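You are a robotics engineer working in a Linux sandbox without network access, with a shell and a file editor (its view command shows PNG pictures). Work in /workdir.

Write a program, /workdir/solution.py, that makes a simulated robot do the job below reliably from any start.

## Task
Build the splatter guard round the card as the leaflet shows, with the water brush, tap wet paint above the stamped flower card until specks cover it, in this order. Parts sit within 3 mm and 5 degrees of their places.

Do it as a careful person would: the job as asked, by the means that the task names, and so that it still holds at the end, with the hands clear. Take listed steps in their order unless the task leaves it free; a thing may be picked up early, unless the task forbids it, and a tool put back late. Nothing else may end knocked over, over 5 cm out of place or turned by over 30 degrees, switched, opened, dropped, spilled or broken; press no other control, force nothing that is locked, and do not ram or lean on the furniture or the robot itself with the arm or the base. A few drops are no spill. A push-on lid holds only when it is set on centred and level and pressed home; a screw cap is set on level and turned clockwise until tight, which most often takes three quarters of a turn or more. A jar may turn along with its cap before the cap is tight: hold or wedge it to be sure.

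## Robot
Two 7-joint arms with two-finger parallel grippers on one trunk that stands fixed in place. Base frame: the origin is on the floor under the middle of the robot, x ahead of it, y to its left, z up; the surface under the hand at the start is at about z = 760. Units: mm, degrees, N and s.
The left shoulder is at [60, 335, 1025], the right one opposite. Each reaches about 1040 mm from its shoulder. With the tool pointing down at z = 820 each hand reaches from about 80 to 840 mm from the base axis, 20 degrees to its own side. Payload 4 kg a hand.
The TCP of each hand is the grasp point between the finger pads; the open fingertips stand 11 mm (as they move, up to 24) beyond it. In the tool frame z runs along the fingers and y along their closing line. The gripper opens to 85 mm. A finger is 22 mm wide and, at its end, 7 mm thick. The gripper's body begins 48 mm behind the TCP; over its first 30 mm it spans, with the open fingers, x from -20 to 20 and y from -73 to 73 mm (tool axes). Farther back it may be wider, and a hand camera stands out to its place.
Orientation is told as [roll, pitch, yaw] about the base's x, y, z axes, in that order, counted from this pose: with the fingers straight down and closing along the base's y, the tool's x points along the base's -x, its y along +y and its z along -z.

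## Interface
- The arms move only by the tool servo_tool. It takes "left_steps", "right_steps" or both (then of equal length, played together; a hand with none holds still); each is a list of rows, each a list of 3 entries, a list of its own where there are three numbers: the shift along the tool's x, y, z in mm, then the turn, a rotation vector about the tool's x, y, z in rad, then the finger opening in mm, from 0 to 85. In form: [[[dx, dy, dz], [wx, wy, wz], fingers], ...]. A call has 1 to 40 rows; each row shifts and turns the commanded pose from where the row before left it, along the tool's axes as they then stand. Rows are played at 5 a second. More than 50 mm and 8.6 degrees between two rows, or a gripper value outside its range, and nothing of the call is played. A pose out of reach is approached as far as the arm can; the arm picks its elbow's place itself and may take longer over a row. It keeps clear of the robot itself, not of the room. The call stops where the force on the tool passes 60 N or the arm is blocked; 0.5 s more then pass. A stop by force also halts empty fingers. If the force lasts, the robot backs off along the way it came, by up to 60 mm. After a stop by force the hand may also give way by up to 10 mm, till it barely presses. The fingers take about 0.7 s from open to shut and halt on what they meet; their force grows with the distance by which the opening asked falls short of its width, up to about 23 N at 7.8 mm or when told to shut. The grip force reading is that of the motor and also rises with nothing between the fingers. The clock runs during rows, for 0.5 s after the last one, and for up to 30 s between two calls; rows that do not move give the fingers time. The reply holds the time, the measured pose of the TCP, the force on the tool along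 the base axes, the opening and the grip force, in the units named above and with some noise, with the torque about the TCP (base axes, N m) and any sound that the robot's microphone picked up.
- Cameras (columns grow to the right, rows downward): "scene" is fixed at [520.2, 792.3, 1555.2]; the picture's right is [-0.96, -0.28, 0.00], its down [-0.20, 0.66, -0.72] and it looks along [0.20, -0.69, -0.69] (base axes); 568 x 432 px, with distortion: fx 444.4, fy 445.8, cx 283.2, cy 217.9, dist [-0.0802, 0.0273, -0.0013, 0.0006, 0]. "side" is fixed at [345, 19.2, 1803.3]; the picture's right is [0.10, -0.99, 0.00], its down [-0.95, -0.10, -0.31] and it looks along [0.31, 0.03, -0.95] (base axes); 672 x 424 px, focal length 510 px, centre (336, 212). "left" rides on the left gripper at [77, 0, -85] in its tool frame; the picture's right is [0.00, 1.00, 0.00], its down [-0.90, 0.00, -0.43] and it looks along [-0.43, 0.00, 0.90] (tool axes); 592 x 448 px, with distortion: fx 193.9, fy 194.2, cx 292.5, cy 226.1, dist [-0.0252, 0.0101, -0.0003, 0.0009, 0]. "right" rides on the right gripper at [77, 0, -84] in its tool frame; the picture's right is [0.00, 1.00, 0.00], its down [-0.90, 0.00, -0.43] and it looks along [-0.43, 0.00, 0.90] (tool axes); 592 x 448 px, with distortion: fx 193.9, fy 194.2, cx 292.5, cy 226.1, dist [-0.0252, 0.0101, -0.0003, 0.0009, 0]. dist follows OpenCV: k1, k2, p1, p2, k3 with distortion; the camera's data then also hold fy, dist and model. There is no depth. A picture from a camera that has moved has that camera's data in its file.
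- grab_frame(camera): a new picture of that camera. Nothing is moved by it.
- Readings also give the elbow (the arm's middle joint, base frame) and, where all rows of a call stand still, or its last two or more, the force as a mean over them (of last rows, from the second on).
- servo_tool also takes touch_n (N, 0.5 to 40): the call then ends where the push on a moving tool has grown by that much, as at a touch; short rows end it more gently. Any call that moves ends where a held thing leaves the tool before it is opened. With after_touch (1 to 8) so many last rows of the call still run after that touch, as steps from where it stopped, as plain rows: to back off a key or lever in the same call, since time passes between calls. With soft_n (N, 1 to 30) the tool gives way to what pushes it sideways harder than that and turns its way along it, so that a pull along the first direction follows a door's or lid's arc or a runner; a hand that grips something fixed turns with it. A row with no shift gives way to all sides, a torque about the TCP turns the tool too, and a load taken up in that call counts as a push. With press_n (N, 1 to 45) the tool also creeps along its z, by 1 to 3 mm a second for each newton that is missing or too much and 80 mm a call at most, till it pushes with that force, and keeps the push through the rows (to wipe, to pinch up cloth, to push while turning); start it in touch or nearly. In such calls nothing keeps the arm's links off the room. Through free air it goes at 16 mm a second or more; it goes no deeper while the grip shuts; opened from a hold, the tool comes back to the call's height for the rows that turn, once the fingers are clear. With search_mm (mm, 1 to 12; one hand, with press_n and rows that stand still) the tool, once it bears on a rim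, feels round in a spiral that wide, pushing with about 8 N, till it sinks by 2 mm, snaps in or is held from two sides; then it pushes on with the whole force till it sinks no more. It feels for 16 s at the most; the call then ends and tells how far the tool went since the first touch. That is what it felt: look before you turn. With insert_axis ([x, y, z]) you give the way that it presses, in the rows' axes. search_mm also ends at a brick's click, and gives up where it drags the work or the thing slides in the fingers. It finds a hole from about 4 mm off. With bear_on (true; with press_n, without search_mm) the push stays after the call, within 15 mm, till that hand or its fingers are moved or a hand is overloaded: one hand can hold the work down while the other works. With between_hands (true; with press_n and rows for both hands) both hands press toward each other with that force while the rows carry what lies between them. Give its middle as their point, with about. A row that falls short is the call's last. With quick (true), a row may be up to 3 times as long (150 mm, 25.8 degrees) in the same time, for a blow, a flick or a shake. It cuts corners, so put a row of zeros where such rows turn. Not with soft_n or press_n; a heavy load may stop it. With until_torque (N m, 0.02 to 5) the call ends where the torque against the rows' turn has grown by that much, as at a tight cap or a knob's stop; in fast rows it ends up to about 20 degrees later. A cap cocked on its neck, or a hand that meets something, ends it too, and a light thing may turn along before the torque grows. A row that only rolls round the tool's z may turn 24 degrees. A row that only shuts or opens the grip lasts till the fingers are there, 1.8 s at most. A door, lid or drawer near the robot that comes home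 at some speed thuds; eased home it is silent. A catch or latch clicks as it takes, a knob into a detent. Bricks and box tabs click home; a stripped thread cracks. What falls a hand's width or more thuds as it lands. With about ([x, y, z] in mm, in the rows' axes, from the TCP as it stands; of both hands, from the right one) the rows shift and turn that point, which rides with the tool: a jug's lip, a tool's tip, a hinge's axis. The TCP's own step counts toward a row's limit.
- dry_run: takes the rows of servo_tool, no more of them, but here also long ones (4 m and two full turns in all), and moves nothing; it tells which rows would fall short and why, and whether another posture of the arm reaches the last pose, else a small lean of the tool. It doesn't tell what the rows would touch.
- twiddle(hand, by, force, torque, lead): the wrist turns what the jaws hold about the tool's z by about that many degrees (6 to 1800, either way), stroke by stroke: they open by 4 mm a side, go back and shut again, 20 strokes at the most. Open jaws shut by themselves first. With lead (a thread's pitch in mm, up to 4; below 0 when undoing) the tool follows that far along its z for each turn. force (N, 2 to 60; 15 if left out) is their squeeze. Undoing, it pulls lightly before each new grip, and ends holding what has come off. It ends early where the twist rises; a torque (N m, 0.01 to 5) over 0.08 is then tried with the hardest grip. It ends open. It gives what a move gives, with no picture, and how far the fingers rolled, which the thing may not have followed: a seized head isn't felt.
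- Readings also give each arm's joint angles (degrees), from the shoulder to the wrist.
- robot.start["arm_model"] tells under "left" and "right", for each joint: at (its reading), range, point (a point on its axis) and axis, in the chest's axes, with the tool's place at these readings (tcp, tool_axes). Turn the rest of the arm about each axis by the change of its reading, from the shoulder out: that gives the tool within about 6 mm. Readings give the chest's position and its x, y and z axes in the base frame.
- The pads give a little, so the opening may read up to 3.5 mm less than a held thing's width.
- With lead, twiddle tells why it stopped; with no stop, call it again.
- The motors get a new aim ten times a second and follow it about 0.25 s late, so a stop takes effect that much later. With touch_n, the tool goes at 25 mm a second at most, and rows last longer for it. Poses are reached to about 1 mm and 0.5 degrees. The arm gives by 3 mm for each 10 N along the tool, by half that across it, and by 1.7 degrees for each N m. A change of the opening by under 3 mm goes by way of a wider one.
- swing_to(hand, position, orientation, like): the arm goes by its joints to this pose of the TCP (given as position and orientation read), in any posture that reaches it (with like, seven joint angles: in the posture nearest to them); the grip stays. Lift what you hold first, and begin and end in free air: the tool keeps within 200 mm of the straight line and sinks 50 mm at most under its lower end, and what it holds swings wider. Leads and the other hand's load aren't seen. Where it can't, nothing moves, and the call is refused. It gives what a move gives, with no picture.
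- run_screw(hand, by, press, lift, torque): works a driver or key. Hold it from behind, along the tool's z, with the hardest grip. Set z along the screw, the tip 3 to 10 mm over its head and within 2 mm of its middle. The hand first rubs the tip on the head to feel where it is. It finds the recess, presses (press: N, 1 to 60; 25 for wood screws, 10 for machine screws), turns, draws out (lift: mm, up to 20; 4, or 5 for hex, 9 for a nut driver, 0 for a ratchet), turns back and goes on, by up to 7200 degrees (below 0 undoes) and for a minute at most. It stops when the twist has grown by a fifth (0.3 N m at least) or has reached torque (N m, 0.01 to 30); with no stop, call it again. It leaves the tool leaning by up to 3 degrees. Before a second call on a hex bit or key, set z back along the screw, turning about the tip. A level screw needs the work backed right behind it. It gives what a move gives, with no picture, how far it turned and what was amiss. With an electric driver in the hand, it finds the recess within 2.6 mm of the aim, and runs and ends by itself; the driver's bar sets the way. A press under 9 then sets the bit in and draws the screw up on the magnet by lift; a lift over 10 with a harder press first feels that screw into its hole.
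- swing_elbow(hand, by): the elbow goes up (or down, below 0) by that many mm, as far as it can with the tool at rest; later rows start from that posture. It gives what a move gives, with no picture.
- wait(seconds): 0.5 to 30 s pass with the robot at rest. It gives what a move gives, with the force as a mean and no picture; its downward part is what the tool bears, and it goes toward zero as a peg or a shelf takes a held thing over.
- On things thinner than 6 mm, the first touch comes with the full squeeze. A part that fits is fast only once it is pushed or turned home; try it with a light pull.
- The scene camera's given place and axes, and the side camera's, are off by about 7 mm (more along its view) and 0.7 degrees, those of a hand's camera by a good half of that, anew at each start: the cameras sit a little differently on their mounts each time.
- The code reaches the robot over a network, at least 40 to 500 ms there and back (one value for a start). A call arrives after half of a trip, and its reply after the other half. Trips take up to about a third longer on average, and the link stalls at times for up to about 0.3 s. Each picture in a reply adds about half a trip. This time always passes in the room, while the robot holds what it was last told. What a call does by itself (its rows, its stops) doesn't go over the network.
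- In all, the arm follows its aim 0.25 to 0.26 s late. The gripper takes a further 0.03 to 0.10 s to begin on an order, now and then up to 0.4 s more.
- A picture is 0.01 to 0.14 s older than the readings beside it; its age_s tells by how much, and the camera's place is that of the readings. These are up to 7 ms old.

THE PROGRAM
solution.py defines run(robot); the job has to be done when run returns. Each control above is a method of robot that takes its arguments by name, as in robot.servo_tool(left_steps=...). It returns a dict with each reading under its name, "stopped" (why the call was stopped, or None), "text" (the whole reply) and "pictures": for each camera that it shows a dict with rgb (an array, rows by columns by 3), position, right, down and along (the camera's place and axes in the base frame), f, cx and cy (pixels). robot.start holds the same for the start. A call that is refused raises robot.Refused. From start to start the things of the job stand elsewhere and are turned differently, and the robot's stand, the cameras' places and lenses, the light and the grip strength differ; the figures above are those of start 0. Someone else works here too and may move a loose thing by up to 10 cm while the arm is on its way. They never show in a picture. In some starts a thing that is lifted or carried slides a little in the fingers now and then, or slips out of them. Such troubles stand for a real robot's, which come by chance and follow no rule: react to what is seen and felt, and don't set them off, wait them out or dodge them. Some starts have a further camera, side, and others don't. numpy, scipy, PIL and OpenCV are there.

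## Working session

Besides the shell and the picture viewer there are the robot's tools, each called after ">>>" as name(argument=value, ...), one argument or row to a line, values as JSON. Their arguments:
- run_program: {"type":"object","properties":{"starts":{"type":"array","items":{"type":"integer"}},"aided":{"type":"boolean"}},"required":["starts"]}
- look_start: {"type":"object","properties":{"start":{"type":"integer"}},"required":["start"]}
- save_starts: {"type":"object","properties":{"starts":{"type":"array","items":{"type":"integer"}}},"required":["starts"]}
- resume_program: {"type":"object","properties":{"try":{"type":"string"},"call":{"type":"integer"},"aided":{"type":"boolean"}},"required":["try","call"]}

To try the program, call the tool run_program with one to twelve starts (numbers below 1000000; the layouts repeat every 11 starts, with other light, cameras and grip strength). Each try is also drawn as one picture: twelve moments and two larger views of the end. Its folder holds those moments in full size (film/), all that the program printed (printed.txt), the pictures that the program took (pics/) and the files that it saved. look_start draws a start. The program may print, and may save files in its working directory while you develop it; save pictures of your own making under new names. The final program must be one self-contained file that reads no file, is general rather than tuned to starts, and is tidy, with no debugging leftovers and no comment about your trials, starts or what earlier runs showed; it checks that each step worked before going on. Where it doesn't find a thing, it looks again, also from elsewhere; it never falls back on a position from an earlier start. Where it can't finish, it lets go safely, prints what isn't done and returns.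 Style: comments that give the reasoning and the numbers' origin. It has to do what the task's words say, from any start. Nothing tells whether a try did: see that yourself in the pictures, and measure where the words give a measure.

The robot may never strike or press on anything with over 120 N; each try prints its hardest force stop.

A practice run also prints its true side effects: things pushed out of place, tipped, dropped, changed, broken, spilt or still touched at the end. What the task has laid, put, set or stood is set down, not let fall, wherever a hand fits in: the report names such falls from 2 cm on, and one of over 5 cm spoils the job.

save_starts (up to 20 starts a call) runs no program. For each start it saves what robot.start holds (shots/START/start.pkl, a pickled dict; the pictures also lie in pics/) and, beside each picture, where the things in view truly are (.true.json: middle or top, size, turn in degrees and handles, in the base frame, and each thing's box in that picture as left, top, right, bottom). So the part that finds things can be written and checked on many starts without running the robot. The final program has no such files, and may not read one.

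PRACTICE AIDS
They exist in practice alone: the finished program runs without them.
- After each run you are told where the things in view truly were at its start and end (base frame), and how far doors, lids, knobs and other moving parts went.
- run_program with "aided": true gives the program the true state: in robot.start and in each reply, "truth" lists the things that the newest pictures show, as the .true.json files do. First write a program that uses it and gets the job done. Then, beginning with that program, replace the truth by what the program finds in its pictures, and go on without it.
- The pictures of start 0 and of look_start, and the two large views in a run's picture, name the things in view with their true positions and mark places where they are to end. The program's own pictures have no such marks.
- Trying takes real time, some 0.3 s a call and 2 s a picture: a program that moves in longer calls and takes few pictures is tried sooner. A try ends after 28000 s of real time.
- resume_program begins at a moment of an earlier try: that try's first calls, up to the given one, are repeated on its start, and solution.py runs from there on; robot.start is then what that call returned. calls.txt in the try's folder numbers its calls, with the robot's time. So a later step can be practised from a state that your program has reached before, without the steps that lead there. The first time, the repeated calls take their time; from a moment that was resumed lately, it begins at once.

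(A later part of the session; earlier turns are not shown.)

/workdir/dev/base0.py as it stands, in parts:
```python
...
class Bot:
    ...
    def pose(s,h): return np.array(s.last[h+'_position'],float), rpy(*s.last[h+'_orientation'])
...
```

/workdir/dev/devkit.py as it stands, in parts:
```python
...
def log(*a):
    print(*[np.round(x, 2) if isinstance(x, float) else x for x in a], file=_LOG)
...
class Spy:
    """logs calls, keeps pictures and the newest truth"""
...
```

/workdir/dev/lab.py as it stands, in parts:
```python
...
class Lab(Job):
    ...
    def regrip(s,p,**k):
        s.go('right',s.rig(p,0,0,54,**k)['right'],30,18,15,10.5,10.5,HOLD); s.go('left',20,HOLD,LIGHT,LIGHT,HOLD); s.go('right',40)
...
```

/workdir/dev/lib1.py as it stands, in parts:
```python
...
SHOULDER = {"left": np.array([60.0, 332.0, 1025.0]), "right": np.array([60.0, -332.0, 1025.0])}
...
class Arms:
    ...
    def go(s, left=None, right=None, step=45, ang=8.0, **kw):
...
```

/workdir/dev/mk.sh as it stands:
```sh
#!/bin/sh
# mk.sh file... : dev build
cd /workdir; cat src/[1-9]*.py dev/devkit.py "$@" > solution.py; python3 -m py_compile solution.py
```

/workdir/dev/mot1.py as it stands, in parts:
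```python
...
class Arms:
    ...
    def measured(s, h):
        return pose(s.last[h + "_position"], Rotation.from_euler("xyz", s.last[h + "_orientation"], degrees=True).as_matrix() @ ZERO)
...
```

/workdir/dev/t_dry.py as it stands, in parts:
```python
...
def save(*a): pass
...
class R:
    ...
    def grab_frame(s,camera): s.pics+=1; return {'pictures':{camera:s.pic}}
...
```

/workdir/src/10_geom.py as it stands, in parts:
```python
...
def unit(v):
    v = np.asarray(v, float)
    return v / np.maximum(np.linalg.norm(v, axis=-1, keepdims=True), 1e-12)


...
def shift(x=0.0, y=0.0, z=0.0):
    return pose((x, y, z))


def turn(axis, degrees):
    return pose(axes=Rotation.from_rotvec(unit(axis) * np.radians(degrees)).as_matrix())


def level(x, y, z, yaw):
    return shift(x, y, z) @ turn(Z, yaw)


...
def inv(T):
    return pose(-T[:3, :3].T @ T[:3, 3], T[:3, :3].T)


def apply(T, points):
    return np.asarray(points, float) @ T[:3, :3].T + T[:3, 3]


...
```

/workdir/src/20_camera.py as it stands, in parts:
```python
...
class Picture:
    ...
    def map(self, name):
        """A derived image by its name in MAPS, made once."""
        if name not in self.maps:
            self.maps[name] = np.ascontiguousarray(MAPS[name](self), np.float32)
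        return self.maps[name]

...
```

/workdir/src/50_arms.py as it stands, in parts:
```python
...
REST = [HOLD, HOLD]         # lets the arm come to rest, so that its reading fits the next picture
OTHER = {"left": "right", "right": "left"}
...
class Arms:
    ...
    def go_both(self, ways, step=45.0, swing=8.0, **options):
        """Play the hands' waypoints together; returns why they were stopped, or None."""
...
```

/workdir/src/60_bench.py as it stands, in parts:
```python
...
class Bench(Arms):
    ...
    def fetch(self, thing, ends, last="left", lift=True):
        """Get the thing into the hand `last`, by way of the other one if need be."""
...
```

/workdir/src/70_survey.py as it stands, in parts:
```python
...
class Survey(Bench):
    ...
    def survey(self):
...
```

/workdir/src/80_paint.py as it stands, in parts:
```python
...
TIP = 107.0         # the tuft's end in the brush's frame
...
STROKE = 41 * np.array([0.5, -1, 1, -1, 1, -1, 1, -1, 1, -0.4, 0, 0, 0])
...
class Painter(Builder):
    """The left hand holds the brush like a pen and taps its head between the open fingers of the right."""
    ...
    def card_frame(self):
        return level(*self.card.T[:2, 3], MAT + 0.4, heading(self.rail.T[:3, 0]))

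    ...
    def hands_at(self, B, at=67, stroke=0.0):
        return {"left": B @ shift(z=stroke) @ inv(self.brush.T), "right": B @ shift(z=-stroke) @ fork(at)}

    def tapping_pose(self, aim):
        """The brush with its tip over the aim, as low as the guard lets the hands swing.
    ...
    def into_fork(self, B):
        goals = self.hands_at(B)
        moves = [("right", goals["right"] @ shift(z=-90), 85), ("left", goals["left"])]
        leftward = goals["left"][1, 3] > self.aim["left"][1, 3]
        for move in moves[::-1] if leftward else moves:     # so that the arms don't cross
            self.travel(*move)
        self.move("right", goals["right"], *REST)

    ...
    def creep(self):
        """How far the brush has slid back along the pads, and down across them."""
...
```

```bash
cd /workdir; for r in 049 050 048; do echo == $r; sed -n '/^def run(robot)/,$p' runs/${r}_start3/solution.py | cut -c1-260; done; grep -A1 "^shake\|^taps" runs/049_start3/log.txt | grep -o "grip.*" | tr '\n' ';'; for r in 043 044 045; do echo "=== $r"; cat runs/${r}_start3/log.txt | grep "^fork" | sed "s/{'pitch': \([0-9-]*\), 'roll': \([0-9-]*\)}/p\1 r\2/; s/both False//; s/{'pitch': 5}//; s/  */ /g;s/mean.*\] grip/grip/" | cut -c1-150; done; ls runs/049_start3/*.png
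```

```text
== 049
def run(robot):
    j=Lab(Spy(robot)); j.restore('/workdir/runs/048_start3/b.state'); j.resync('left')
    Ss=[96,104,99,107,101,97,105,100,108,102]
    one=[u for S in Ss for t in [36+(S-72)*.3] for u in (t,t,t-S,t-S,t-S*.75,t-S*.3,t-S*.12)]
    two=[u for i,S in enumerate(Ss+[100]) for u in [S/2*(-1)**i]*3]
    K=dict(pitch=5,roll=15)
    j.taps('one',(-55,0,130),one,f=1,**K)
    j.taps('one',(0,0,130),one,f=0,**K)
    j.taps('two',(50,10,130),two,f=0,**K)
    j.taps('two',(-25,0,130),two,f=1,**K)
    j.dip(None); j.view()
    j.taps('one',(25,0,130),one,f=.5,**K)
    j.taps('one',(-60,0,130),one,f=1,at=52,**K)
    j.taps('one',(50,10,130),one,f=1,at=80,**K)
    j.taps('one',(0,0,130),one,f=1,at=35,**K)
    j.go('left',HOLD); j.save('c')
== 050
def run(robot):
    j=Lab(Spy(robot)); j.restore('/workdir/runs/048_start3/a.state'); j.resync('left'); j.view(leave=False)
    orders=[(10,2),(9,2),(8,2),(8,2),(8,20),(6,2),(0,2),(0,2),(0,2),(0,20),(8,2),(8,2),(8,2),(8,2)]
    for i,(o,n) in enumerate(orders):
        j.go('left',j.rig((-95+14*i,30,30),0,0,67,pitch=10)['left'],HOLD,*([o] if o<8.4 else [o,o]),*[HOLD]*n); f=j.last['left_finger_force']; j.view(f'order {o} n {n} F {f}',False,False)
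        j.go('left',LIGHT,LIGHT,HOLD); j.view('  relaxed',False,False)
== 048
def run(robot):
    j=Lab(Spy(robot)); j.setup(); j.save('a'); j.dip(); j.save('b'); j.view()
    K=dict(pitch=5,roll=20)
    j.shake((-65,0,140),90,90,**K)
    j.shake((0,0,140),0,100,w=45,**K)
    j.shake((55,10,140),100,0,w=45,**K)
    j.shake((-30,0,140),100,100,**K)
    j.shake((30,0,140),80,80,**K)
    j.dip(None); j.view()
    j.go('left',HOLD); j.save('c')
grip -24.7 off -0.0 angle 32;grip -27.6 off 4.8 angle 35;grip -32.6 off 4.1 angle 33;grip -34.0 off 6.3 angle 34;grip -37.0 off 8.4 angle 37;grip -42.0 off 8.7 angle 38;grip -44.2 off 11.3 angle 37;grip -55.0 off 1.1 angle 34;=== 043
fork (-70, -8, 120) Sl 85 Sr 0 n 3 at 67 holds 2 blots [] all 0 NEW 0 grip -18.9 off -2.4 angle -6
fork (-20, -8, 120) Sl 95 Sr 0 n 3 at 67 holds 2 blots [] all 8 NEW 8 grip -18.9 off -1.1 angle -5
fork (30, -8, 120) Sl 105 Sr 0 n 3 at 67 holds 2 blots [] all 12 NEW 4 grip -18.6 off -0.7 angle -4
fork (70, -8, 120) Sl 120 Sr 0 n 3 at 67 holds 2 blots [] all 16 NEW 5 grip -19.6 off -0.1 angle -4
fork (-45, -8, 120) Sl 140 Sr 0 n 3 at 67 holds 2 blots [] all 22 NEW 5 grip -21.3 off 3.0 angle -2
fork (5, -8, 120) Sl 85 Sr 0 n 3 at 67 holds 2 blots [] all 23 NEW 1 grip -21.1 off 4.3 angle 1
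fork (50, -8, 120) Sl 95 Sr 0 n 3 at 67 holds 2 blots [] all 27 NEW 5 grip -21.6 off 4.1 angle -0
fork (-70, -8, 120) Sl 105 Sr 0 n 3 at 67 holds 2 blots [] all 38 NEW 13 grip -21.6 off 4.5 angle -1
fork (-20, -8, 120) Sl 120 Sr 0 n 3 at 67 holds 2 blots [] all 45 NEW 9 grip -21.7 off 5.7 angle -1
fork (30, -8, 120) Sl 140 Sr 0 n 3 at 67 holds 2 blots [] all 58 NEW 16 grip -22.9 off 8.9 angle 3
=== 044
fork (-70, 0, 120) Sl 100 Sr 0 n 4 at 67 both True holds 2 blots [] all 0 NEW 0 grip -19.9 off 1.6 angle -3
fork (0, 0, 140) Sl 0 Sr 100 n 4 at 67 both True holds 2 blots [] all 29 NEW 29 grip -21.3 off 3.9 angle -2
fork (60, 0, 120) Sl 49 Sr 49 n 4 at 67 both True holds 2 blots [] all 29 NEW 4 grip -22.6 off 6.9 angle 1
fork (-35, 0, 110) Sl 100 Sr 0 n 4 at 67 both True holds 2 p25 r25 blots [] all 35 NEW 6 grip -24.0 off 11.0 angle 4
fork (30, 0, 110) Sl 0 Sr 100 n 4 at 67 both True holds 2 p25 r25 blots [] all 41 NEW 6 grip -24.5 off 12.8 angle 8
fork (-70, 0, 110) Sl 49 Sr 49 n 4 at 67 both True holds 2 p25 r25 stopped in row 22 (left hand): the held thing left the tool; the commanded pose is 
fork (0, 0, 120) Sl -100 Sr 0 n 5 at 67 holds 2 blots [] all 44 NEW 0 grip 30.3 off 16.3 angle 3
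fork (60, 0, 120) Sl 100 Sr 0 n 4 at 52 both True holds 2 blots [] all 40 NEW 0 grip 32.1 off 16.1 angle 3
fork (-35, 0, 120) Sl 100 Sr 0 n 4 at 78 both True holds 2 blots [] all 42 NEW 0 grip 31.7 off 15.5 angle 3
fork (30, 0, 120) Sl 100 Sr 0 n 4 at 25 both True holds 2 blots [] all 42 NEW 0 grip 33.0 off 16.2 angle 3
fork (-70, 0, 120) Sl 100 Sr 0 n 4 at 67 both True holds 2 blots [] all 42 NEW 0 grip 30.5 off 15.9 angle 3
=== 045
runs/049_start3/card009.png
runs/049_start3/card019.png
runs/049_start3/card028.png
runs/049_start3/card037.png
runs/049_start3/card045.png
runs/049_start3/card055.png
runs/049_start3/card065.png
runs/049_start3/card075.png
runs/049_start3/card085.png
runs/049_start3/film.png
runs/049_start3/tuft009.png
runs/049_start3/tuft019.png
runs/049_start3/tuft028.png
runs/049_start3/tuft037.png
runs/049_start3/tuft045.png
runs/049_start3/tuft055.png
runs/049_start3/tuft065.png
runs/049_start3/tuft075.png
runs/049_start3/tuft085.png
```

```bash
cd /workdir; cat > dev/main_x.py <<'E'
import traceback
def swung(hand,T,by,mode):
    r=T[:3,3]-SHOULDER[hand]
    if mode=='shift': return shift(*by)@T
    if mode=='rigid': by=by-r*(r@by)/(r@r)
    return pose(T[:3,3]+by,Rotation.from_rotvec(np.cross(r,by)/(r@r)).as_matrix()@T[:3,:3])
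def head(j):
    j.robot.grab_frame(camera='right')
    g=lambda n:[np.array(x['centre']) for x in j.robot.truth if x['name']==n][0]
    L=inv(j.measured('left')); return apply(L,g('water brush')),apply(L,g('water brush head'))
def excursion(j,aim,mover,side,mode,amp,g):
    B=j.card_frame()@level(*aim,160,-55)@turn(Y,11)@turn(X,-16)@shift(-TIP)
    P=j.hands_at(B); P['right']=shift(*(B[:3,2]*side*(36.5-g)*(-1 if mover=='left' else 1)))@P['right']
    j.go_both({h:[P[h],*REST] for h in OTHER},step=20)
    _,h0=head(j); t0=j.last['t']
    st=j.go(mover,*[swung(mover,P[mover],B[:3,2]*s*amp/41,mode) for s in STROKE],*REST,quick=True,step=149,swing=25); dt=j.last['t']-t0-3.5
    b1,h1=head(j); d=(inv(j.brush.T)[:3,:3]@(h1-h0))[2]
    log('EXC',aim,mover,'up' if side>0 else 'down',mode,amp,'->',round(g+abs(d)),'' if abs(d)>1.5 else '(or less)','d',round(d),'dt',round(dt,1),np.round(j.last[mover+'_joint angles']).astype(int).tolist(),st or '')
    x=unit(h1-b1); y=j.brush.T[:3,1]; x=unit(x-y*(x@y)); j.brush.T=pose(b1,np.c_[x,y,np.cross(x,y)])
def run(robot):
    j=Painter(Spy(robot))
    try:
        j.survey(); j.fetch(j.brush,lambda g:0 if g.final and g.plain[2,0]>0 else np.inf); j.into_fork(j.tapping_pose((-10,8))); j.creep(); save(j,'x')
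        for aim in ((-10,8),(70,8)):
            for mover,mode,amp in (('right','shift',41),('right','rigid',41),('left','shift',41),('left','turn',41),('left','turn',62)):
                for side in (-1,1): excursion(j,aim,mover,side,mode,amp,amp*.35)
            j.regrip(False)
    except Exception: log(traceback.format_exc())
E
dev/mk.sh dev/main_x.py; python3 dev/lint.py | grep -v unused
```

```text
unknown self attrs {'HEADINGS'}
```

>>> run_program(
  starts=[121,124],
  aided=true,
)

```text
start 121: the program ran to its end; ended at 195 s after 99 calls; force stops 0; side effects: none; picture: runs/066_start121/film.png
truly, at the start (base frame, mm): grooved post middle [617.0, -103.0, 812.0], turned -90.0 degrees; long guard panel middle [691.0, 15.0, 805.0], turned 0.0 degrees; grooved post middle [618.0, -248.0, 801.0], turned -38.0 degrees; long guard panel middle [691.0, -23.0, 805.0], turned 0.0 degrees; short guard panel middle [687.0, -61.0, 798.0], turned 0.0 degrees; wooden guard brace middle [687.0, -150.0, 774.0], turned 0.0 degrees; wooden tapping rod middle [687.0, -186.0, 786.0], turned -90.0 degrees; water brush middle [710.0, 116.0, 770.0], turned 90.0 degrees; stamped flower card middle [743.0, 279.0, 763.0], its own corners [[635.0, 322.0, 763.0], [636.0, 233.0, 763.0], [852.0, 235.0, 763.0], [851.0, 324.0, 763.0]], 100% lying open; water brush head middle [640.0, 116.0, 770.0], turned 90.0 degrees; small project board middle [687.0, -85.0, 773.0], turned -90.0 degrees
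truly, at the end (base frame, mm): grooved post middle [617.0, -103.0, 812.0], turned -90.0 degrees; long guard panel middle [691.0, 15.0, 805.0], turned 0.0 degrees; grooved post middle [618.0, -248.0, 801.0], turned -38.0 degrees; long guard panel middle [691.0, -23.0, 805.0], turned 0.0 degrees; short guard panel middle [687.0, -61.0, 798.0], turned 0.0 degrees; wooden guard brace middle [687.0, -150.0, 774.0], turned 0.0 degrees; wooden tapping rod middle [687.0, -186.0, 786.0], turned -90.0 degrees; water brush middle [669.0, 384.0, 950.0], turned 71.0 degrees; stamped flower card middle [743.0, 279.0, 763.0], its own corners [[635.0, 322.0, 763.0], [636.0, 233.0, 763.0], [852.0, 235.0, 763.0], [851.0, 324.0, 763.0]], 100% lying open; water brush head middle [705.0, 329.0, 927.0], turned 71.0 degrees; water brush tuft middle [721.0, 304.0, 916.0], turned to 0.2 degrees (shut 0.0, open 65.0); cutting mat middle [801.0, 350.0, 761.0], turned -90.0 degrees; porcelain palette middle [720.0, 535.0, 771.0], turned -55.0 degrees; green guard rail middle [876.0, 279.0, 770.0], turned -90.0 degrees; splatter guard leaflet middle [984.0, 360.0, 902.0], turned -90.0 degrees; paper offcut middle [955.0, 606.0, 763.0], its own corners [[910.0, 642.0, 763.0], [902.0, 583.0, 763.0], [1001.0, 569.0, 763.0], [1009.0, 629.0, 763.0]], 100% lying open
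truly, parts that move: water brush tuft turns from 0 (shut) to 65 (open) degrees: 0 at the start, 0 to 0.3 on the way, 0.2 at the end

start 124: the program ran to its end; ended at 327 s after 167 calls; force stops 0; side effects: none; picture: runs/066_start124/film.png
truly, at the start (base frame, mm): grooved post middle [653.0, -344.0, 801.0], turned 88.0 degrees; long guard panel middle [591.0, -85.0, 805.0], turned 0.0 degrees; grooved post middle [608.0, -352.0, 801.0], turned -80.0 degrees; long guard panel middle [591.0, -123.0, 805.0], turned 0.0 degrees; short guard panel middle [587.0, -161.0, 798.0], turned 0.0 degrees; wooden guard brace middle [587.0, -250.0, 774.0], turned 0.0 degrees; wooden tapping rod middle [587.0, -286.0, 786.0], turned -90.0 degrees; water brush middle [610.0, 16.0, 770.0], turned 90.0 degrees; stamped flower card middle [643.0, 179.0, 763.0], its own corners [[535.0, 222.0, 763.0], [536.0, 133.0, 763.0], [752.0, 135.0, 763.0], [751.0, 224.0, 763.0]], 100% lying open; small project board middle [587.0, -185.0, 773.0], turned -90.0 degrees; water brush head middle [540.0, 16.0, 770.0], turned 90.0 degrees; sponge middle [745.0, -425.0, 776.0]; paper towel middle [775.0, -280.0, 760.0], its own corners [[721.0, -219.0, 760.0], [710.0, -328.0, 760.0], [829.0, -341.0, 760.0], [840.0, -232.0, 760.0]], 100% lying open; water jug middle [890.0, -410.0, 832.0], turned -30.0 degrees; rinse jar middle [800.0, -150.0, 801.0], turned -90.0 degrees; cutting mat middle [701.0, 250.0, 761.0], turned -90.0 degrees
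truly, at the end (base frame, mm): grooved post middle [653.0, -344.0, 801.0], turned 88.0 degrees; long guard panel middle [591.0, -85.0, 805.0], turned 0.0 degrees; grooved post middle [608.0, -352.0, 801.0], turned -80.0 degrees; long guard panel middle [591.0, -123.0, 805.0], turned 0.0 degrees; short guard panel middle [587.0, -161.0, 798.0], turned 0.0 degrees; wooden guard brace middle [587.0, -250.0, 774.0], turned 0.0 degrees; wooden tapping rod middle [587.0, -286.0, 786.0], turned -90.0 degrees; water brush middle [541.0, 390.0, 915.0], turned 129.0 degrees; stamped flower card middle [643.0, 179.0, 763.0], its own corners [[535.0, 222.0, 763.0], [536.0, 133.0, 763.0], [752.0, 135.0, 763.0], [751.0, 224.0, 763.0]], 100% lying open; water brush head middle [580.0, 334.0, 901.0], turned 129.0 degrees; water brush tuft middle [598.0, 309.0, 895.0], turned to 0.2 degrees (shut 0.0, open 65.0); porcelain palette middle [620.0, 435.0, 771.0], turned -55.0 degrees; cutting mat middle [701.0, 250.0, 761.0], turned -90.0 degrees; green guard rail middle [776.0, 179.0, 770.0], turned -90.0 degrees; splatter guard leaflet middle [884.0, 260.0, 902.0], turned -90.0 degrees; paper offcut middle [855.0, 506.0, 763.0], its own corners [[810.0, 542.0, 763.0], [802.0, 483.0, 763.0], [901.0, 469.0, 763.0], [909.0, 529.0, 763.0]], 100% lying open
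truly, parts that move: water brush tuft turns from 0 (shut) to 65 (open) degrees: 0 at the start, -0.1 to 0.2 on the way, 0.2 at the end
```

```bash
cd /workdir; for d in runs/066*/; do echo $d; grep "^EXC\|Trouble\|Error" $d/log.txt | cut -c1-170; done
```

```text
runs/066_start121/
EXC (-10, 8) right down shift 41 -> 44  d -30 dt 0.8 [25, 83, -67, 63, -22, -44, -20] 
EXC (-10, 8) right up shift 41 -> 34  d 20 dt 1.0 [25, 79, -66, 61, -28, -41, -16] 
EXC (-10, 8) right down rigid 41 -> 41  d -26 dt 0.6 [25, 83, -66, 64, -22, -44, -21] 
EXC (-10, 8) right up rigid 41 -> 29  d 14 dt 0.5 [25, 79, -66, 60, -29, -41, -16] 
EXC (-10, 8) left down shift 41 -> 31  d 16 dt 0.6 [-49, 69, -21, 92, -85, 80, 144] 
EXC (-10, 8) left up shift 41 -> 41  d -27 dt 0.6 [-47, 60, -16, 91, -79, 75, 133] 
EXC (-10, 8) left down turn 41 -> 31  d 17 dt 0.6 [-50, 76, -24, 92, -87, 84, 150] 
EXC (-10, 8) left up turn 41 -> 36  d -21 dt 0.6 [-48, 66, -19, 92, -83, 78, 140] 
EXC (-10, 8) left down turn 62 -> 25  d 3 dt 0.5 [-50, 78, -25, 92, -88, 86, 151] 
EXC (-10, 8) left up turn 62 -> 48  d -26 dt 0.6 [-50, 76, -24, 92, -88, 84, 150] 
    raise Trouble(f"the hands were held up: {stopped or 'out of reach'}")
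<run_path>.Trouble: the hands were held up: stopped in row 4 (left hand): the arm was blocked (forearm on something outside); the commanded pose is now the measured one
runs/066_start124/
EXC (-10, 8) right down shift 41 -> 22  d -8 dt 0.9 [19, 69, -53, 98, -18, -61, -46] 
EXC (-10, 8) right up shift 41 -> 49  d 35 dt 0.9 [18, 65, -54, 96, -22, -56, -43] 
EXC (-10, 8) right down rigid 41 -> 35  d -21 dt 0.8 [19, 70, -53, 98, -17, -61, -46] 
EXC (-10, 8) right up rigid 41 -> 45  d 31 dt 0.8 [18, 65, -55, 96, -22, -56, -43] 
EXC (-10, 8) left down shift 41 -> 33  d 19 dt 1.4 [-33, 33, -13, 104, -55, 57, 103] 
EXC (-10, 8) left up shift 41 -> 38  d -23 dt 0.9 [-22, 31, -8, 93, -39, 62, 83] 
EXC (-10, 8) left down turn 41 -> 27  d 12 dt 0.8 [-36, 34, -16, 107, -59, 56, 109] 
EXC (-10, 8) left up turn 41 -> 39  d -25 dt 0.8 [-29, 32, -12, 100, -47, 58, 94] 
EXC (-10, 8) left down turn 62 -> 32  d 11 dt 0.8 [-44, 39, -20, 112, -69, 56, 124] 
EXC (-10, 8) left up turn 62 -> 54  d -33 dt 0.8 [-38, 35, -18, 107, -61, 55, 111] 
EXC (70, 8) right down shift 41 -> 30  d -16 dt 1.1 [16, 72, -52, 86, -16, -48, -43] 
EXC (70, 8) right up shift 41 -> 49  d 35 dt 1.0 [16, 67, -52, 83, -21, -42, -40] 
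EXC (70, 8) right down rigid 41 -> 33  d -19 dt 0.9 [16, 72, -53, 86, -16, -48, -43] 
EXC (70, 8) right up rigid 41 -> 47  d 33 dt 0.9 [16, 67, -52, 84, -21, -43, -40] 
EXC (70, 8) left down shift 41 -> 35  d 21 dt 1.1 [-30, 41, -14, 90, -53, 57, 97] 
EXC (70, 8) left up shift 41 -> 44  d -30 dt 1.0 [-17, 40, -5, 77, -37, 66, 77] 
EXC (70, 8) left down turn 41 -> 29  d 15 dt 0.8 [-34, 42, -18, 94, -59, 56, 104] 
EXC (70, 8) left up turn 41 -> 45  d -30 dt 0.9 [-26, 40, -11, 85, -47, 61, 89] 
EXC (70, 8) left down turn 62 -> 28  d 6 dt 0.8 [-42, 49, -25, 100, -72, 54, 123] 
EXC (70, 8) left up turn 62 -> 49  d -27 dt 0.9 [-40, 46, -23, 98, -66, 54, 115] 
```

```bash
cd /workdir; grep -B2 "forearm on" runs/066_start121/log.txt | head -3 | cut -c1-330; python3 -c "
import cv2,numpy as np,glob
a=cv2.imread(sorted(glob.glob('runs/066_start121/film/*'))[-1]);print(a.shape)
print(cv2.imread('runs/066_start121/film.png').shape)"
```

```text
EXC (-10, 8) left up turn 62 -> 48  d -26 dt 0.6 [-50, 76, -24, 92, -88, 84, 150] 
  tap pose (-40, 125) 225
#99 t195.2  L11 [653.1, 401.0, 942.9] F[1.6, 0.5, -0.5] w12.8 q[-51, 84, -28, 90, -89, 91, 155] e1074 R11 [696.6, 376.0, 957.5] F[-1.0, -0.2, 1.1] w85.4 q[33, 80, -65, 52, -32, -41, -13] e1103  {'stopped': 'stopped in row 4 (left hand): the arm was blocked (forearm on something out', 'stops so far': '1'} 
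(400, 640, 3)
(1000, 1280, 3)
```

View /workdir/runs/066_start121/film.png

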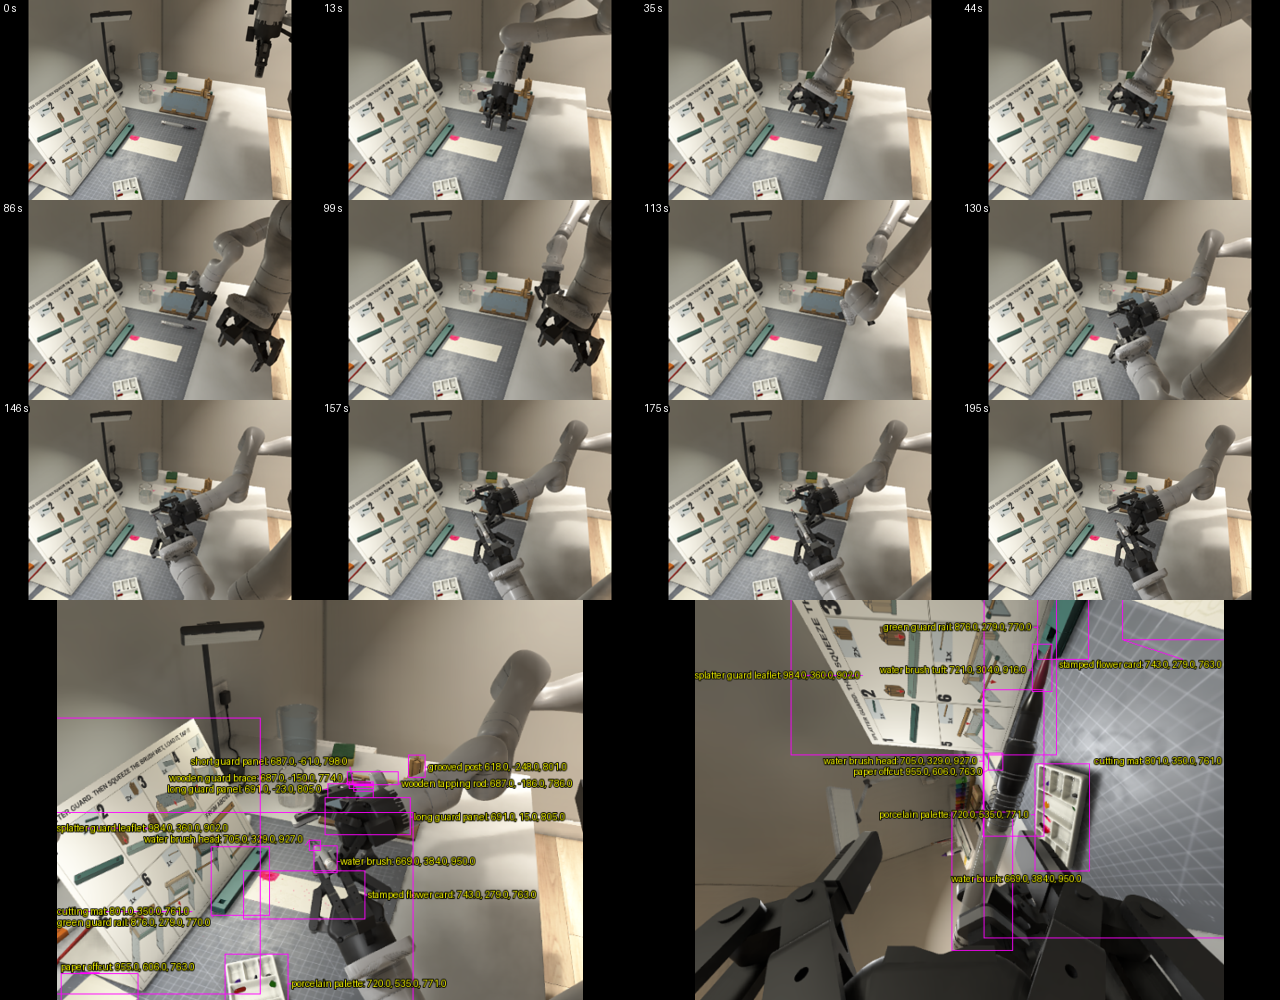

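```bash
cd /workdir; python3 - <<'E'
import re,glob
for f in sorted(glob.glob('runs/06[25]*/log.txt')):
    L=open(f).read().split('\n'); n=0;bad=0
    for i,l in enumerate(L):
        if l.startswith('  crept') and 'array' in l:
            n+=1; v=[float(x) for x in re.findall(r'-?\d+\.\d*',l.split('TRUE')[1])]
            if abs(v[0]+.8)>3.5 or abs(v[2])>2.5 or abs(v[5])>4:
                print(f[13:17],L[i-3][:5],re.sub(' +',' ',L[i-2][14:].replace('array','').replace('rival ','')),L[i-1][8:20],'true',v[0],v[2],v[5])
    print(f,n)
E
cat src/30_shape.py | sed -n '/^def edges_in_view/,$p'
```

```text
t101 #403  [ 0.21 0.01 0.7 -0. 0.7 -0.08] 0.63 [(([ 7.43, -0.14, -4.89, 0. , -8.55, -0.1 ]), 0.7)]  13.0 1.6300 true -14.49 -8.67 14.48
runs/062_start101/log.txt 18
runs/062_start107/log.txt 0
t121 #274  [ 0.88 -0.01 0.68 0. 1.12 0.01] 0.41 [(([-7.87, 0.09, 0.6 , -0.02, 9.66, -0.17]), 0.61)]  9.0 1.59227 true -0.71 0.98 -4.6
runs/065_start121/log.txt 23
t122 #274  [ 0.1 -0.08 -0.09 0. -0.5 -0.01] 0.61 [(([-0.88, -0.02, -3.44, 0.03, -6.47, -0.27]), 0.75)]  -3.0 1.0339 true 0.38 -1.3 4.44
t122 #331  [-0.72 -0.04 0.25 -0. 0.18 -0.03] 0.63 [(([ 4.23, 0.03, -5.26, 0.04, -6.77, -0.13]), 0.77)]  15.0 1.4137 true -10.07 -6.15 6.23
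t122 #344  [ 0.8 -0.03 0.11 -0. 0.52 0.02] 0.75 [(([-6.52, -0.15, -0.28, -0. , -0.27, 0.32]), 0.82)]  -10.5 1.526 true 0.34 -3.21 1.92
t122 #357  [-0.08 -0.11 -1.46 -0. -1.4 0.11] 0.66 [(([ 1.69, -0.13, -6.38, -0.02, -8.65, 0.18]), 0.77)]  -13.0 1.091 true 14.61 -5.54 9.29
t122 #434  [ 1.83 0.02 0.03 0. -0.7 -0.03] 0.69 [(([ 1.59, 0.05, -2.12, 0.01, -6.23, 0.08]), 0.8)]  -14.0 0.643 true 12.98 -2.82 6.7
runs/065_start122/log.txt 21
t124 #390  [ 0.11 -0.03 -0.02 -0. -0.16 -0.03] 0.54 [(([ 6.28, -0.19, -3.05, -0. , -4.93, -0.23]), 0.82)]  11.0 1.5398 true -15.67 -1.74 1.31
t124 #438  [-0.02 -0.03 -0.37 -0. -0.13 0.02] 0.6 [(([ 7.41, 0.12, -2.69, -0. , -5.68, -0.04]), 0.75)]  14.5 1.7580 true -10.36 -4.96 6.42
t124 #468  [-0.54 0.07 -0.95 0. -0.16 -0.03] 0.56 [(([ 9.34, -0.01, -1.61, 0.02, -10.47, 0.11]), 0.73)]  -2.5 1.0973 true -0.91 -3.05 2.71
runs/065_start124/log.txt 24
t126 #278  [-0.18 -0. -0.06 -0. 0.06 0. ] 0.56 [(([2.54, 0.02, 0.14, 0. , 1.78, 0.01]), 0.75)]  -0.5 1.2436 true -0.02 -1.21 -5.42
t126 #373  [ 2.88 0.03 -0.5 -0. -0.22 -0.04] 0.77 []  -2.5 1.0873 true 1.72 -3.88 1.66
t126 #377  [ 0.22 0. 0.58 -0. -0.01 -0.06] 0.6 [(([ 8.5 , -0.12, -4.5 , 0.01, -6.99, -0.23]), 0.73)]  -20.5 0.699 true 25.82 -6.38 11.79
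t126 #444  [-0.66 -0.01 0.25 -0. -0.08 -0.03] 0.58 [(([ 4.72, -0.09, -1.11, 0.01, -8.7 , -0.28]), 0.78)]  -1.5 0.9744 true -0.84 -3.65 2.09
t126 #488  [-0.94 -0.04 -0.47 -0. -0.4 -0.02] 0.64 [(([ 3.55, -0.13, -1.64, 0.01, -8.49, -0.05]), 0.75)]  21.5 0.9928 true -17.74 -6.69 13.73
t126 #502  [-0.1 -0.01 0.01 0. 0.22 -0.02] 0.71 []  -19.0 1.555 true 0.59 -2.68 1.82
runs/065_start126/log.txt 26
t128 #263  [-0.22 0.05 0.69 0. 0.52 -0.05] 0.49 [(([ 4.04, 0.08, -4.59, 0. , 1.23, -0.29]), 0.72)]  0.5 1.92100 true 3.15 0.03 0.97
runs/065_start128/log.txt 14
t130 #365  [ 1.4 -0.02 0.81 -0. 0.29 -0.01] 0.66 [(([ 9.05, -0.12, -0.24, 0. , -3.96, -0.15]), 0.76)]  8.0 1.40105 true -2.96 -3.45 6.79
t130 #376  [-0.5 -0.04 -0.01 0. -1.05 0.02] 0.67 [(([-2.69, -0.06, -3.01, -0. , -5.26, 0.12]), 0.77)]  -2.0 1.3606 true -0.47 -3.49 3.67
t130 #404  [ 1.4 -0.04 -0.21 -0. 0.08 0.02] 0.67 [(([ 3.62, 0.06, -2.75, 0. , -3.7 , -0.01]), 0.73)]  2.0 1.18707 true -0.99 -3.05 2.84
t130 #471  [-0.33 -0.01 -0.26 0. 0.93 0.02] 0.39 [(([-10.56, -0.17, -2.81, -0.01, 10.3 , -0.01]), 0.59)]  -2.0 1.0949 true 16.32 1.42 -5.67
t130 #489  [ 0.91 -0.02 -0.77 -0. -1.18 0.02] 0.68 []  -8.5 0.6910 true 13.88 -1.94 5.55
runs/065_start130/log.txt 27
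def edges_in_view(shape, T, picture, others=()):
    """The rows of shape.edges that the picture can show, and which of them are outline."""
    e = shape.edges
    origin = apply(inv(T), picture.place)
    toward = unit(origin - e[:, :3])
    first, second = (toward * e[:, 6:9]).sum(1), (toward * e[:, 9:12]).sum(1)
    outline = (first > 0) != (second > 0)
    # A crease beside a face seen almost edge-on melts into the outline next to it.
    crease = np.minimum(first, second) > 0.12
    keep = np.choose(e[:, 12].astype(int), [outline | crease, outline, first > 0.25])
    keep[keep] = ~ray_hits(origin, e[keep, :3], shape.cores, 0.3)
    points = apply(T, e[:, :3])
    at = picture.project(points)
    keep &= (at > 3).all(1) & (at < np.array(picture.rgb.shape[1::-1]) - 4).all(1)
    if others:
        keep &= sample(picture.claimed, at, cv2.INTER_NEAREST) == 0
    for U, boxes in [*picture.hands, *others]:
        back = inv(U)
        keep[keep] = ~ray_hits(apply(back, picture.place), apply(back, points[keep]), boxes, 1.0)
    return e[keep], outline[keep] & (e[keep, 12] != DARK)


def find_edges(shape, T, picture, edges, outline, reach):
    """Search across each edge point, `reach` mm either way.

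    Gives the offset found (pixels), its weight, and how the offset changes
    as the point moves (pixels per mm).
    """
    points = apply(T, edges[:, :3])
    at = picture.project(points)
    rates = np.stack([picture.project(points + d) - at for d in (X, Y, Z)], -1)
    dark = edges[:, 12] == DARK
    outward = (edges[:, 9:12] + edges[:, 6:9] * ~dark[:, None]) @ T[:3, :3].T
    along = np.einsum("nij,nj->ni", rates, edges[:, 3:6] @ T[:3, :3].T)
    across = unit(along)[:, ::-1] * [1, -1]
    across *= np.where(np.einsum("ni,nij,nj->n", across, rates, outward) < 0, -1, 1)[:, None]
    rate = np.einsum("ni,nij->nj", across, rates)
    scale = np.linalg.norm(rate, axis=1)
    wide = np.maximum(reach * scale, 1.5)
    limit = np.ceil(min(wide.max(), 25)) + 2
    steps = np.arange(-limit, limit + 0.1, 0.5)
    line = at[:, None] + steps[:, None] * across[:, None]
    profile = sum(sample(picture.map("channels"), line + k * unit(along)[:, None], cv2.INTER_CUBIC) for k in (-1.2, 0, 1.2)) / 3
    slope = (profile[:, 2:] - profile[:, :-2]) / (profile[..., 0].mean(1)[:, None, None] + 25)
    strength = np.where(dark[:, None], np.maximum(-slope[..., 0], 0), np.linalg.norm(slope, axis=2))
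    own = sample(picture.map(shape.colour), line)
    before, here, after = strength[:, 2:-4], strength[:, 3:-3], strength[:, 4:-2]
    inner, outer, steps = own[:, :-8], own[:, 8:], steps[4:-4]
    # An edge counts by its contrast, up to a point, and only with the thing's colour on its inner side.
    worth = ramp(here, 0.012, 0.05) * (0.6 + 0.4 * ramp(here, 0.05, 0.25)) * (here >= before) * (here > after) * inner
    choice = worth * (1 + outline[:, None] * (inner - outer)) * np.exp(-0.8 * (steps / wide[:, None]) ** 2)
    n, best = np.arange(len(at)), (choice * (np.abs(steps) <= wide[:, None])).argmax(1)
    a, b, c = before[n, best], here[n, best], after[n, best]
    offset = steps[best] + np.clip(0.25 * (c - a) / np.maximum(2 * b - a - c, 1e-9), -0.5, 0.5)
    crowding = np.minimum(np.linalg.norm(along, axis=1) * shape.spacing / 2.5, 1)
    return offset, worth[n, best] * (np.abs(offset) <= wide + 0.5), rate, crowding


def fit(shape, T, pictures, freedom, reaches=(5, 3, 1.5, 1), others=(), axes=None):
    """Move the shape, or a rigid list of (shape, offset), from T onto its edges in the pictures.

    `freedom` holds how far T may be off: along three axes (mm) and about them
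    (degrees); the base's axes unless others are given. Returns the pose and the
    share of the edge points in view that lie on an edge.
    """
    parts = shape if isinstance(shape, list) else [(shape, np.eye(4))]
    axes = np.eye(3) if axes is None else axes
    freedom = np.asarray(freedom, float)
    start, v = T, np.zeros(6)
    for reach in reaches:
        found = []
        for picture, (part, place) in itertools.product(pictures, parts):
            rest = [(T @ at, other.cores) for other, at in parts if at is not place]
            edges, outline = edges_in_view(part, T @ place, picture, [*others, *rest])
            if len(edges) > 5:
                offset, worth, rate, crowding = find_edges(part, T @ place, picture, edges, outline, reach)
                lever = np.radians(np.cross(apply(place, edges[:, :3]) @ T[:3, :3].T, rate))
                found.append(np.column_stack([offset, worth, crowding, rate @ axes, lever @ axes]))
        if not found:
            return start, 0.0
        found = np.vstack(found)
        offset, worth, crowding, J = found[:, 0], found[:, 1], found[:, 2], found[:, 3:] * freedom
        wide = np.maximum(reach * np.linalg.norm(found[:, 3:6], axis=1), 1.5)
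        step = np.zeros(6)
        for tight in (1.0, 0.6, 0.4, 0.3, 0.3):
            weight = 2 * worth * crowding / (1 + ((offset - J @ step) / (tight * wide)) ** 2) ** 2
            step = np.linalg.solve(J.T @ (J * weight[:, None]) + np.eye(6), J.T @ (weight * offset) - v)
        v += step
        move = nudge(np.r_[axes @ (v * freedom)[:3], axes @ (v * freedom)[3:]])
        T = pose(start[:3, 3] + move[:3, 3], move[:3, :3] @ start[:3, :3])
    on_edge = ramp(worth, 0.05, 0.4) * ramp(np.abs(offset - J @ step), 1.3, 0.7)
    return T, float(on_edge @ crowding / max(crowding.sum(), 12))



def refit(shape, known, rivals, pictures, freedom, others, axes=None):
    """Fit the shape where it is thought to be, and from rival poses, which count if clearly better."""
    T, score = fit(shape, known, pictures, freedom, (3, 1.5, 1), others, axes)
    rivals = [fit(shape, U, pictures, 3 * np.array(freedom), (5, 3, 1.5, 1), others, axes) for U in rivals]
    log("  refit", getattr(shape, "name", "frame"), as_nudge(inv(known) @ T), score, "rival", [(as_nudge(inv(known) @ U), round(q, 2)) for U, q in [max(rivals, key=lambda r: r[1])] if q > score + 0.04])
    # A freer fit must do better by 0.08 than the tight one, and a distant one by as much again.
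    ranked = [(score, T, score)] + [(rival - 0.08 - 0.08 * ramp(max(apart(U, known)), 2, 6), U, rival) for U, rival in rivals]
    return max(ranked, key=first)[1:]
```

```bash
cd /workdir; cat > dev/cards.py <<'E'
import cv2,glob,numpy as np,sys
rows=[[cv2.resize(cv2.imread(f)[25:600,80:345],None,fx=.62,fy=.62,interpolation=cv2.INTER_AREA) for f in sorted(glob.glob(f'/workdir/runs/{s}/card*.png'))] for s in sys.argv[1:]]
n=max(map(len,rows))
cv2.imwrite('/workdir/view/a.png',np.vstack([np.hstack(r+[r[0]*0]*(n-len(r))) for r in rows]))
E
python3 dev/cards.py 065_start121 065_start130 065_start124
```

```text
(no output)
```

View /workdir/view/a.png

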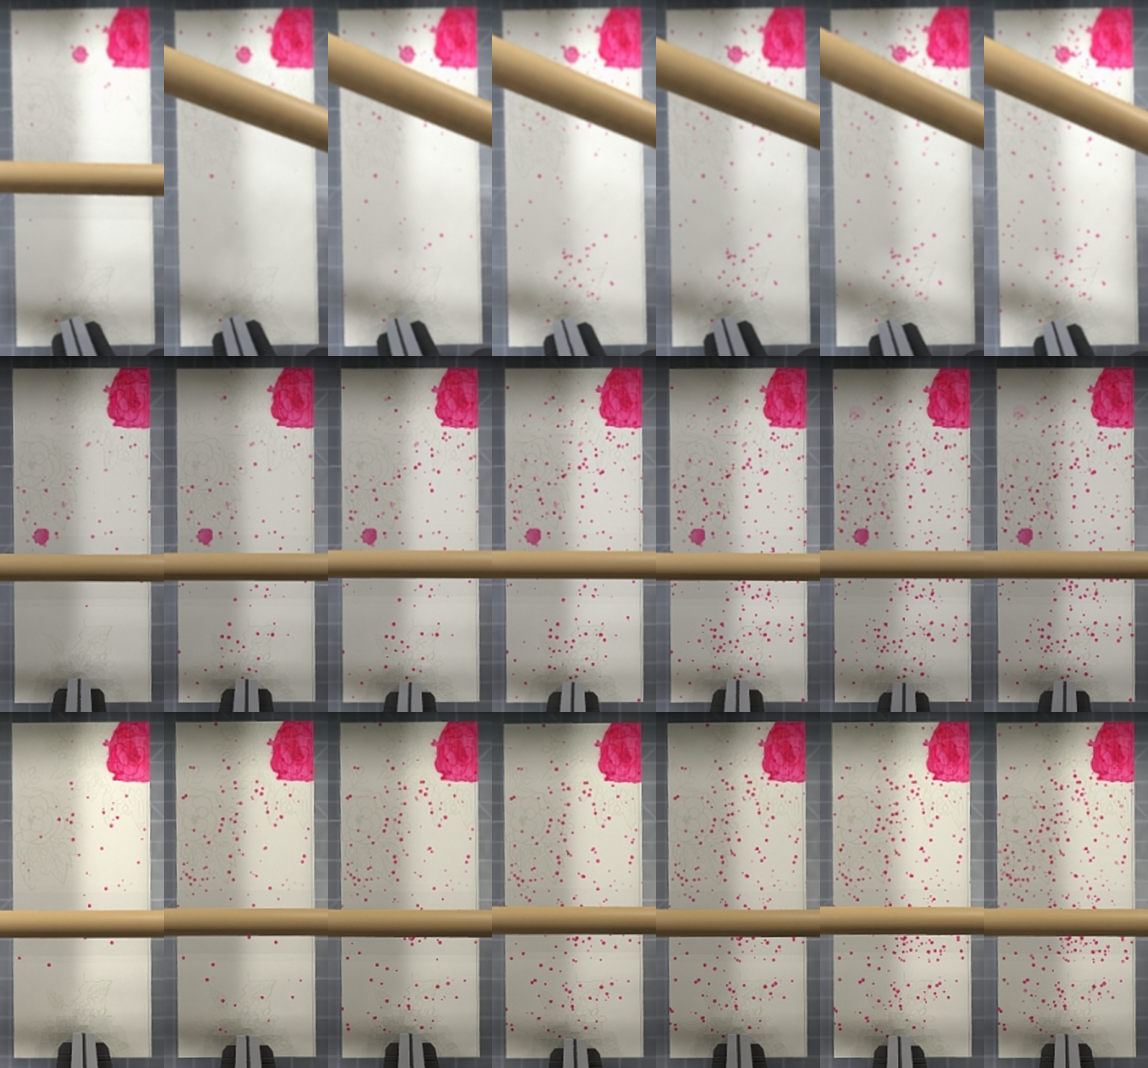

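```bash
cd /workdir; grep -A1 "^order\|relaxed" runs/050_start3/log.txt | grep -v "^--\|^#" | sed 's/all .*//' | cut -c1-200 | tr '\n' ' ' | sed 's/order/\norder/g;s/  */ /g'; echo; for r in 045 046 047 051; do sed -n '/^def run(robot)/,$p' runs/${r}_start3/solution.py | cut -c1-200 | head -14; done; grep "tuft" runs/046_start3/log.txt runs/051_start3/log.txt runs/049_start3/log.txt| awk '{printf "%s/%s ", $3,$4}'
```

```text
order 10 n 2 F 7.8 blots [] tuft 0.69 7.8 relaxed blots [] tuft 0.71 2.9 
order 9 n 2 F 12.0 blots [] tuft 0.65 12.0 relaxed blots [] tuft 0.65 4.5 
order 8 n 2 F 14.2 blots [(-67, 30, 11)] tuft 0.39 14.2 relaxed blots [(-67, 30, 11)] tuft 0.38 4.0 
order 8 n 2 F 14.4 blots [(-67, 30, 12), (-52, 29, 9)] tuft 0.49 14.4 relaxed blots [(-67, 30, 12), (-52, 29, 9)] tuft 0.49 4.1 
order 8 n 20 F 14.6 blots [(-67, 30, 12), (-52, 29, 9)] tuft 0.59 14.6 relaxed blots [(-67, 30, 12), (-52, 29, 9)] tuft 0.59 3.4 
order 6 n 2 F 16.2 blots [(-67, 30, 12), (-52, 29, 9)] tuft 0.16 16.2 relaxed blots [(-67, 30, 12), (-52, 29, 9)] tuft 0.16 4.3 
order 0 n 2 F 26.7 blots [(-67, 30, 12), (-52, 29, 9)] tuft 0.09 26.7 relaxed blots [(-67, 30, 12), (-52, 29, 10)] tuft 0.07 4.7 
order 0 n 2 F 26.7 blots [(-67, 29, 11), (-52, 29, 9)] tuft 0.07 26.7 relaxed blots [(-67, 30, 11), (-52, 29, 9)] tuft 0.06 4.3 
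order 0 n 2 F 27.1 blots [(-67, 30, 11), (-52, 29, 9)] tuft 0.07 27.1 relaxed blots [(-67, 30, 11), (-52, 29, 9)] tuft 0.07 4.9 
order 0 n 20 F 26.7 blots [(-67, 30, 11), (-52, 29, 9)] tuft 0.08 26.7 relaxed blots [(-67, 30, 11), (-52, 29, 9)] tuft 0.07 4.7 
order 8 n 2 F 14.4 blots [(-67, 30, 11), (-52, 29, 9)] tuft 0.07 14.4 relaxed blots [(-67, 30, 11), (-52, 29, 9)] tuft 0.09 4.0 
order 8 n 2 F 14.5 blots [(-67, 30, 11), (-52, 29, 9)] tuft 0.07 14.5 relaxed blots [(-67, 30, 12), (-52, 29, 9)] tuft 0.07 4.5 
order 8 n 2 F 15.2 blots [(-67, 30, 12), (-52, 29, 9)] tuft 0.07 15.2 relaxed blots [(-67, 30, 12), (-52, 29, 9)] tuft 0.07 4.0 
order 8 n 2 F 15.3 blots [(-67, 30, 12), (-52, 29, 9)] tuft 0.08 15.3 relaxed blots [(-67, 30, 12), (-52, 29, 9)] tuft 0.08 3.8 
def run(robot):
    j=Lab(Spy(robot)); j.restore('/workdir/runs/043_start3/b.state'); j.resync('left')
    A=[32,32,32,-62,-62,-30,0,25,42]; N=lambda l:[-u for u in l]
    V=[32,32,32,-90,0,25,42]
    j.taps((-70,0,130),A,f=1,pitch=5)
    j.taps((0,0,130),A,f=0,pitch=5)
    j.taps((60,0,150),N(A),f=0,pitch=5)
    j.taps((-35,0,130),V,f=1,pitch=5)
    j.taps((30,0,130),V,f=0,pitch=5)
    j.taps((-70,0,150),N(V),f=0,pitch=5)
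    j.taps((0,0,130),N(A),f=1,pitch=5)
    j.taps((60,0,130),A,f=.5,pitch=5)
    j.taps((-35,0,110),A,f=0,pitch=25,roll=25)
    j.go('left',HOLD); j.save('c')
def run(robot):
    j=Lab(Spy(robot)); j.restore('/workdir/runs/043_start3/b.state'); j.resync('left')
    A=[32,32,32,-62,-62,-30,0,25,42]; N=lambda l:[-u for u in l]
    V=[32,32,32,-90,0,25,42]
    j.taps((-70,0,130),A,f=1,pitch=5)
    j.taps((0,0,130),A,f=0,pitch=5)
    j.taps((60,0,150),N(A),f=0,pitch=5)
    j.taps((-35,0,130),V,f=1,pitch=5)
    j.taps((30,0,130),V,f=0,pitch=5)
    j.taps((-70,0,150),N(V),f=0,pitch=5)
    j.taps((0,0,130),N(A),f=1,pitch=5)
    j.taps((60,0,130),A,f=.5,pitch=5)
    j.taps((-35,0,110),A,f=0,pitch=25,roll=25)
    j.go('left',HOLD); j.save('c')
def run(robot):
    j=Lab(Spy(robot)); j.setup(); j.save('a'); j.dip(); j.save('b'); j.view()
    K=dict(pitch=5,roll=20)
    j.shake((-65,0,140),90,90,**K)
    j.shake((0,0,140),0,149,w=65,**K)
    j.shake((55,10,140),149,0,w=65,**K)
    j.shake((-30,0,140),100,100,**K)
    j.shake((30,0,140),80,80,**K)
    j.dip(None); j.view()
    j.go('left',HOLD); j.save('c')
def run(robot):
    global LIGHT
    j=Lab(Spy(robot)); j.restore('/workdir/runs/040_start3/a.state'); j.resync('left')
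    K=dict(pitch=0,roll=15)
    j.dip(); j.save('b'); j.view()
    j.shake((-55,10,130),84,84,**K); j.shake((0,10,130),78,78,**K); j.shake((50,15,130),84,84,**K)
    LIGHT=11.9; j.reseat(); j.dip(None); j.view()
    j.shake((-30,10,130),84,84,**K); j.shake((25,10,130),90,90,**K)
    LIGHT=11.5; j.reseat(); j.dip(None); j.view()
    j.shake((-55,10,130),84,84,at=78,**K); j.shake((50,10,130),78,78,at=50,**K)
    j.go('left',HOLD); j.save('c')
0.49/5.6 0.35/5.0 0.32/3.5 0.24/5.3 0.12/5.0 0.12/3.2 0.1/5.0 0.08/5.0 0.07/2.8 0.75/4.5 0.73/4.7 0.63/4.1 0.56/4.6 0.64/3.3 0.76/3.3 0.8/4.6 0.68/4.5 0.54/5.0 0.48/5.0 0.83/4.5 0.75/5.1 0.68/4.3 0.63/4.9 0.4/4.8 
```

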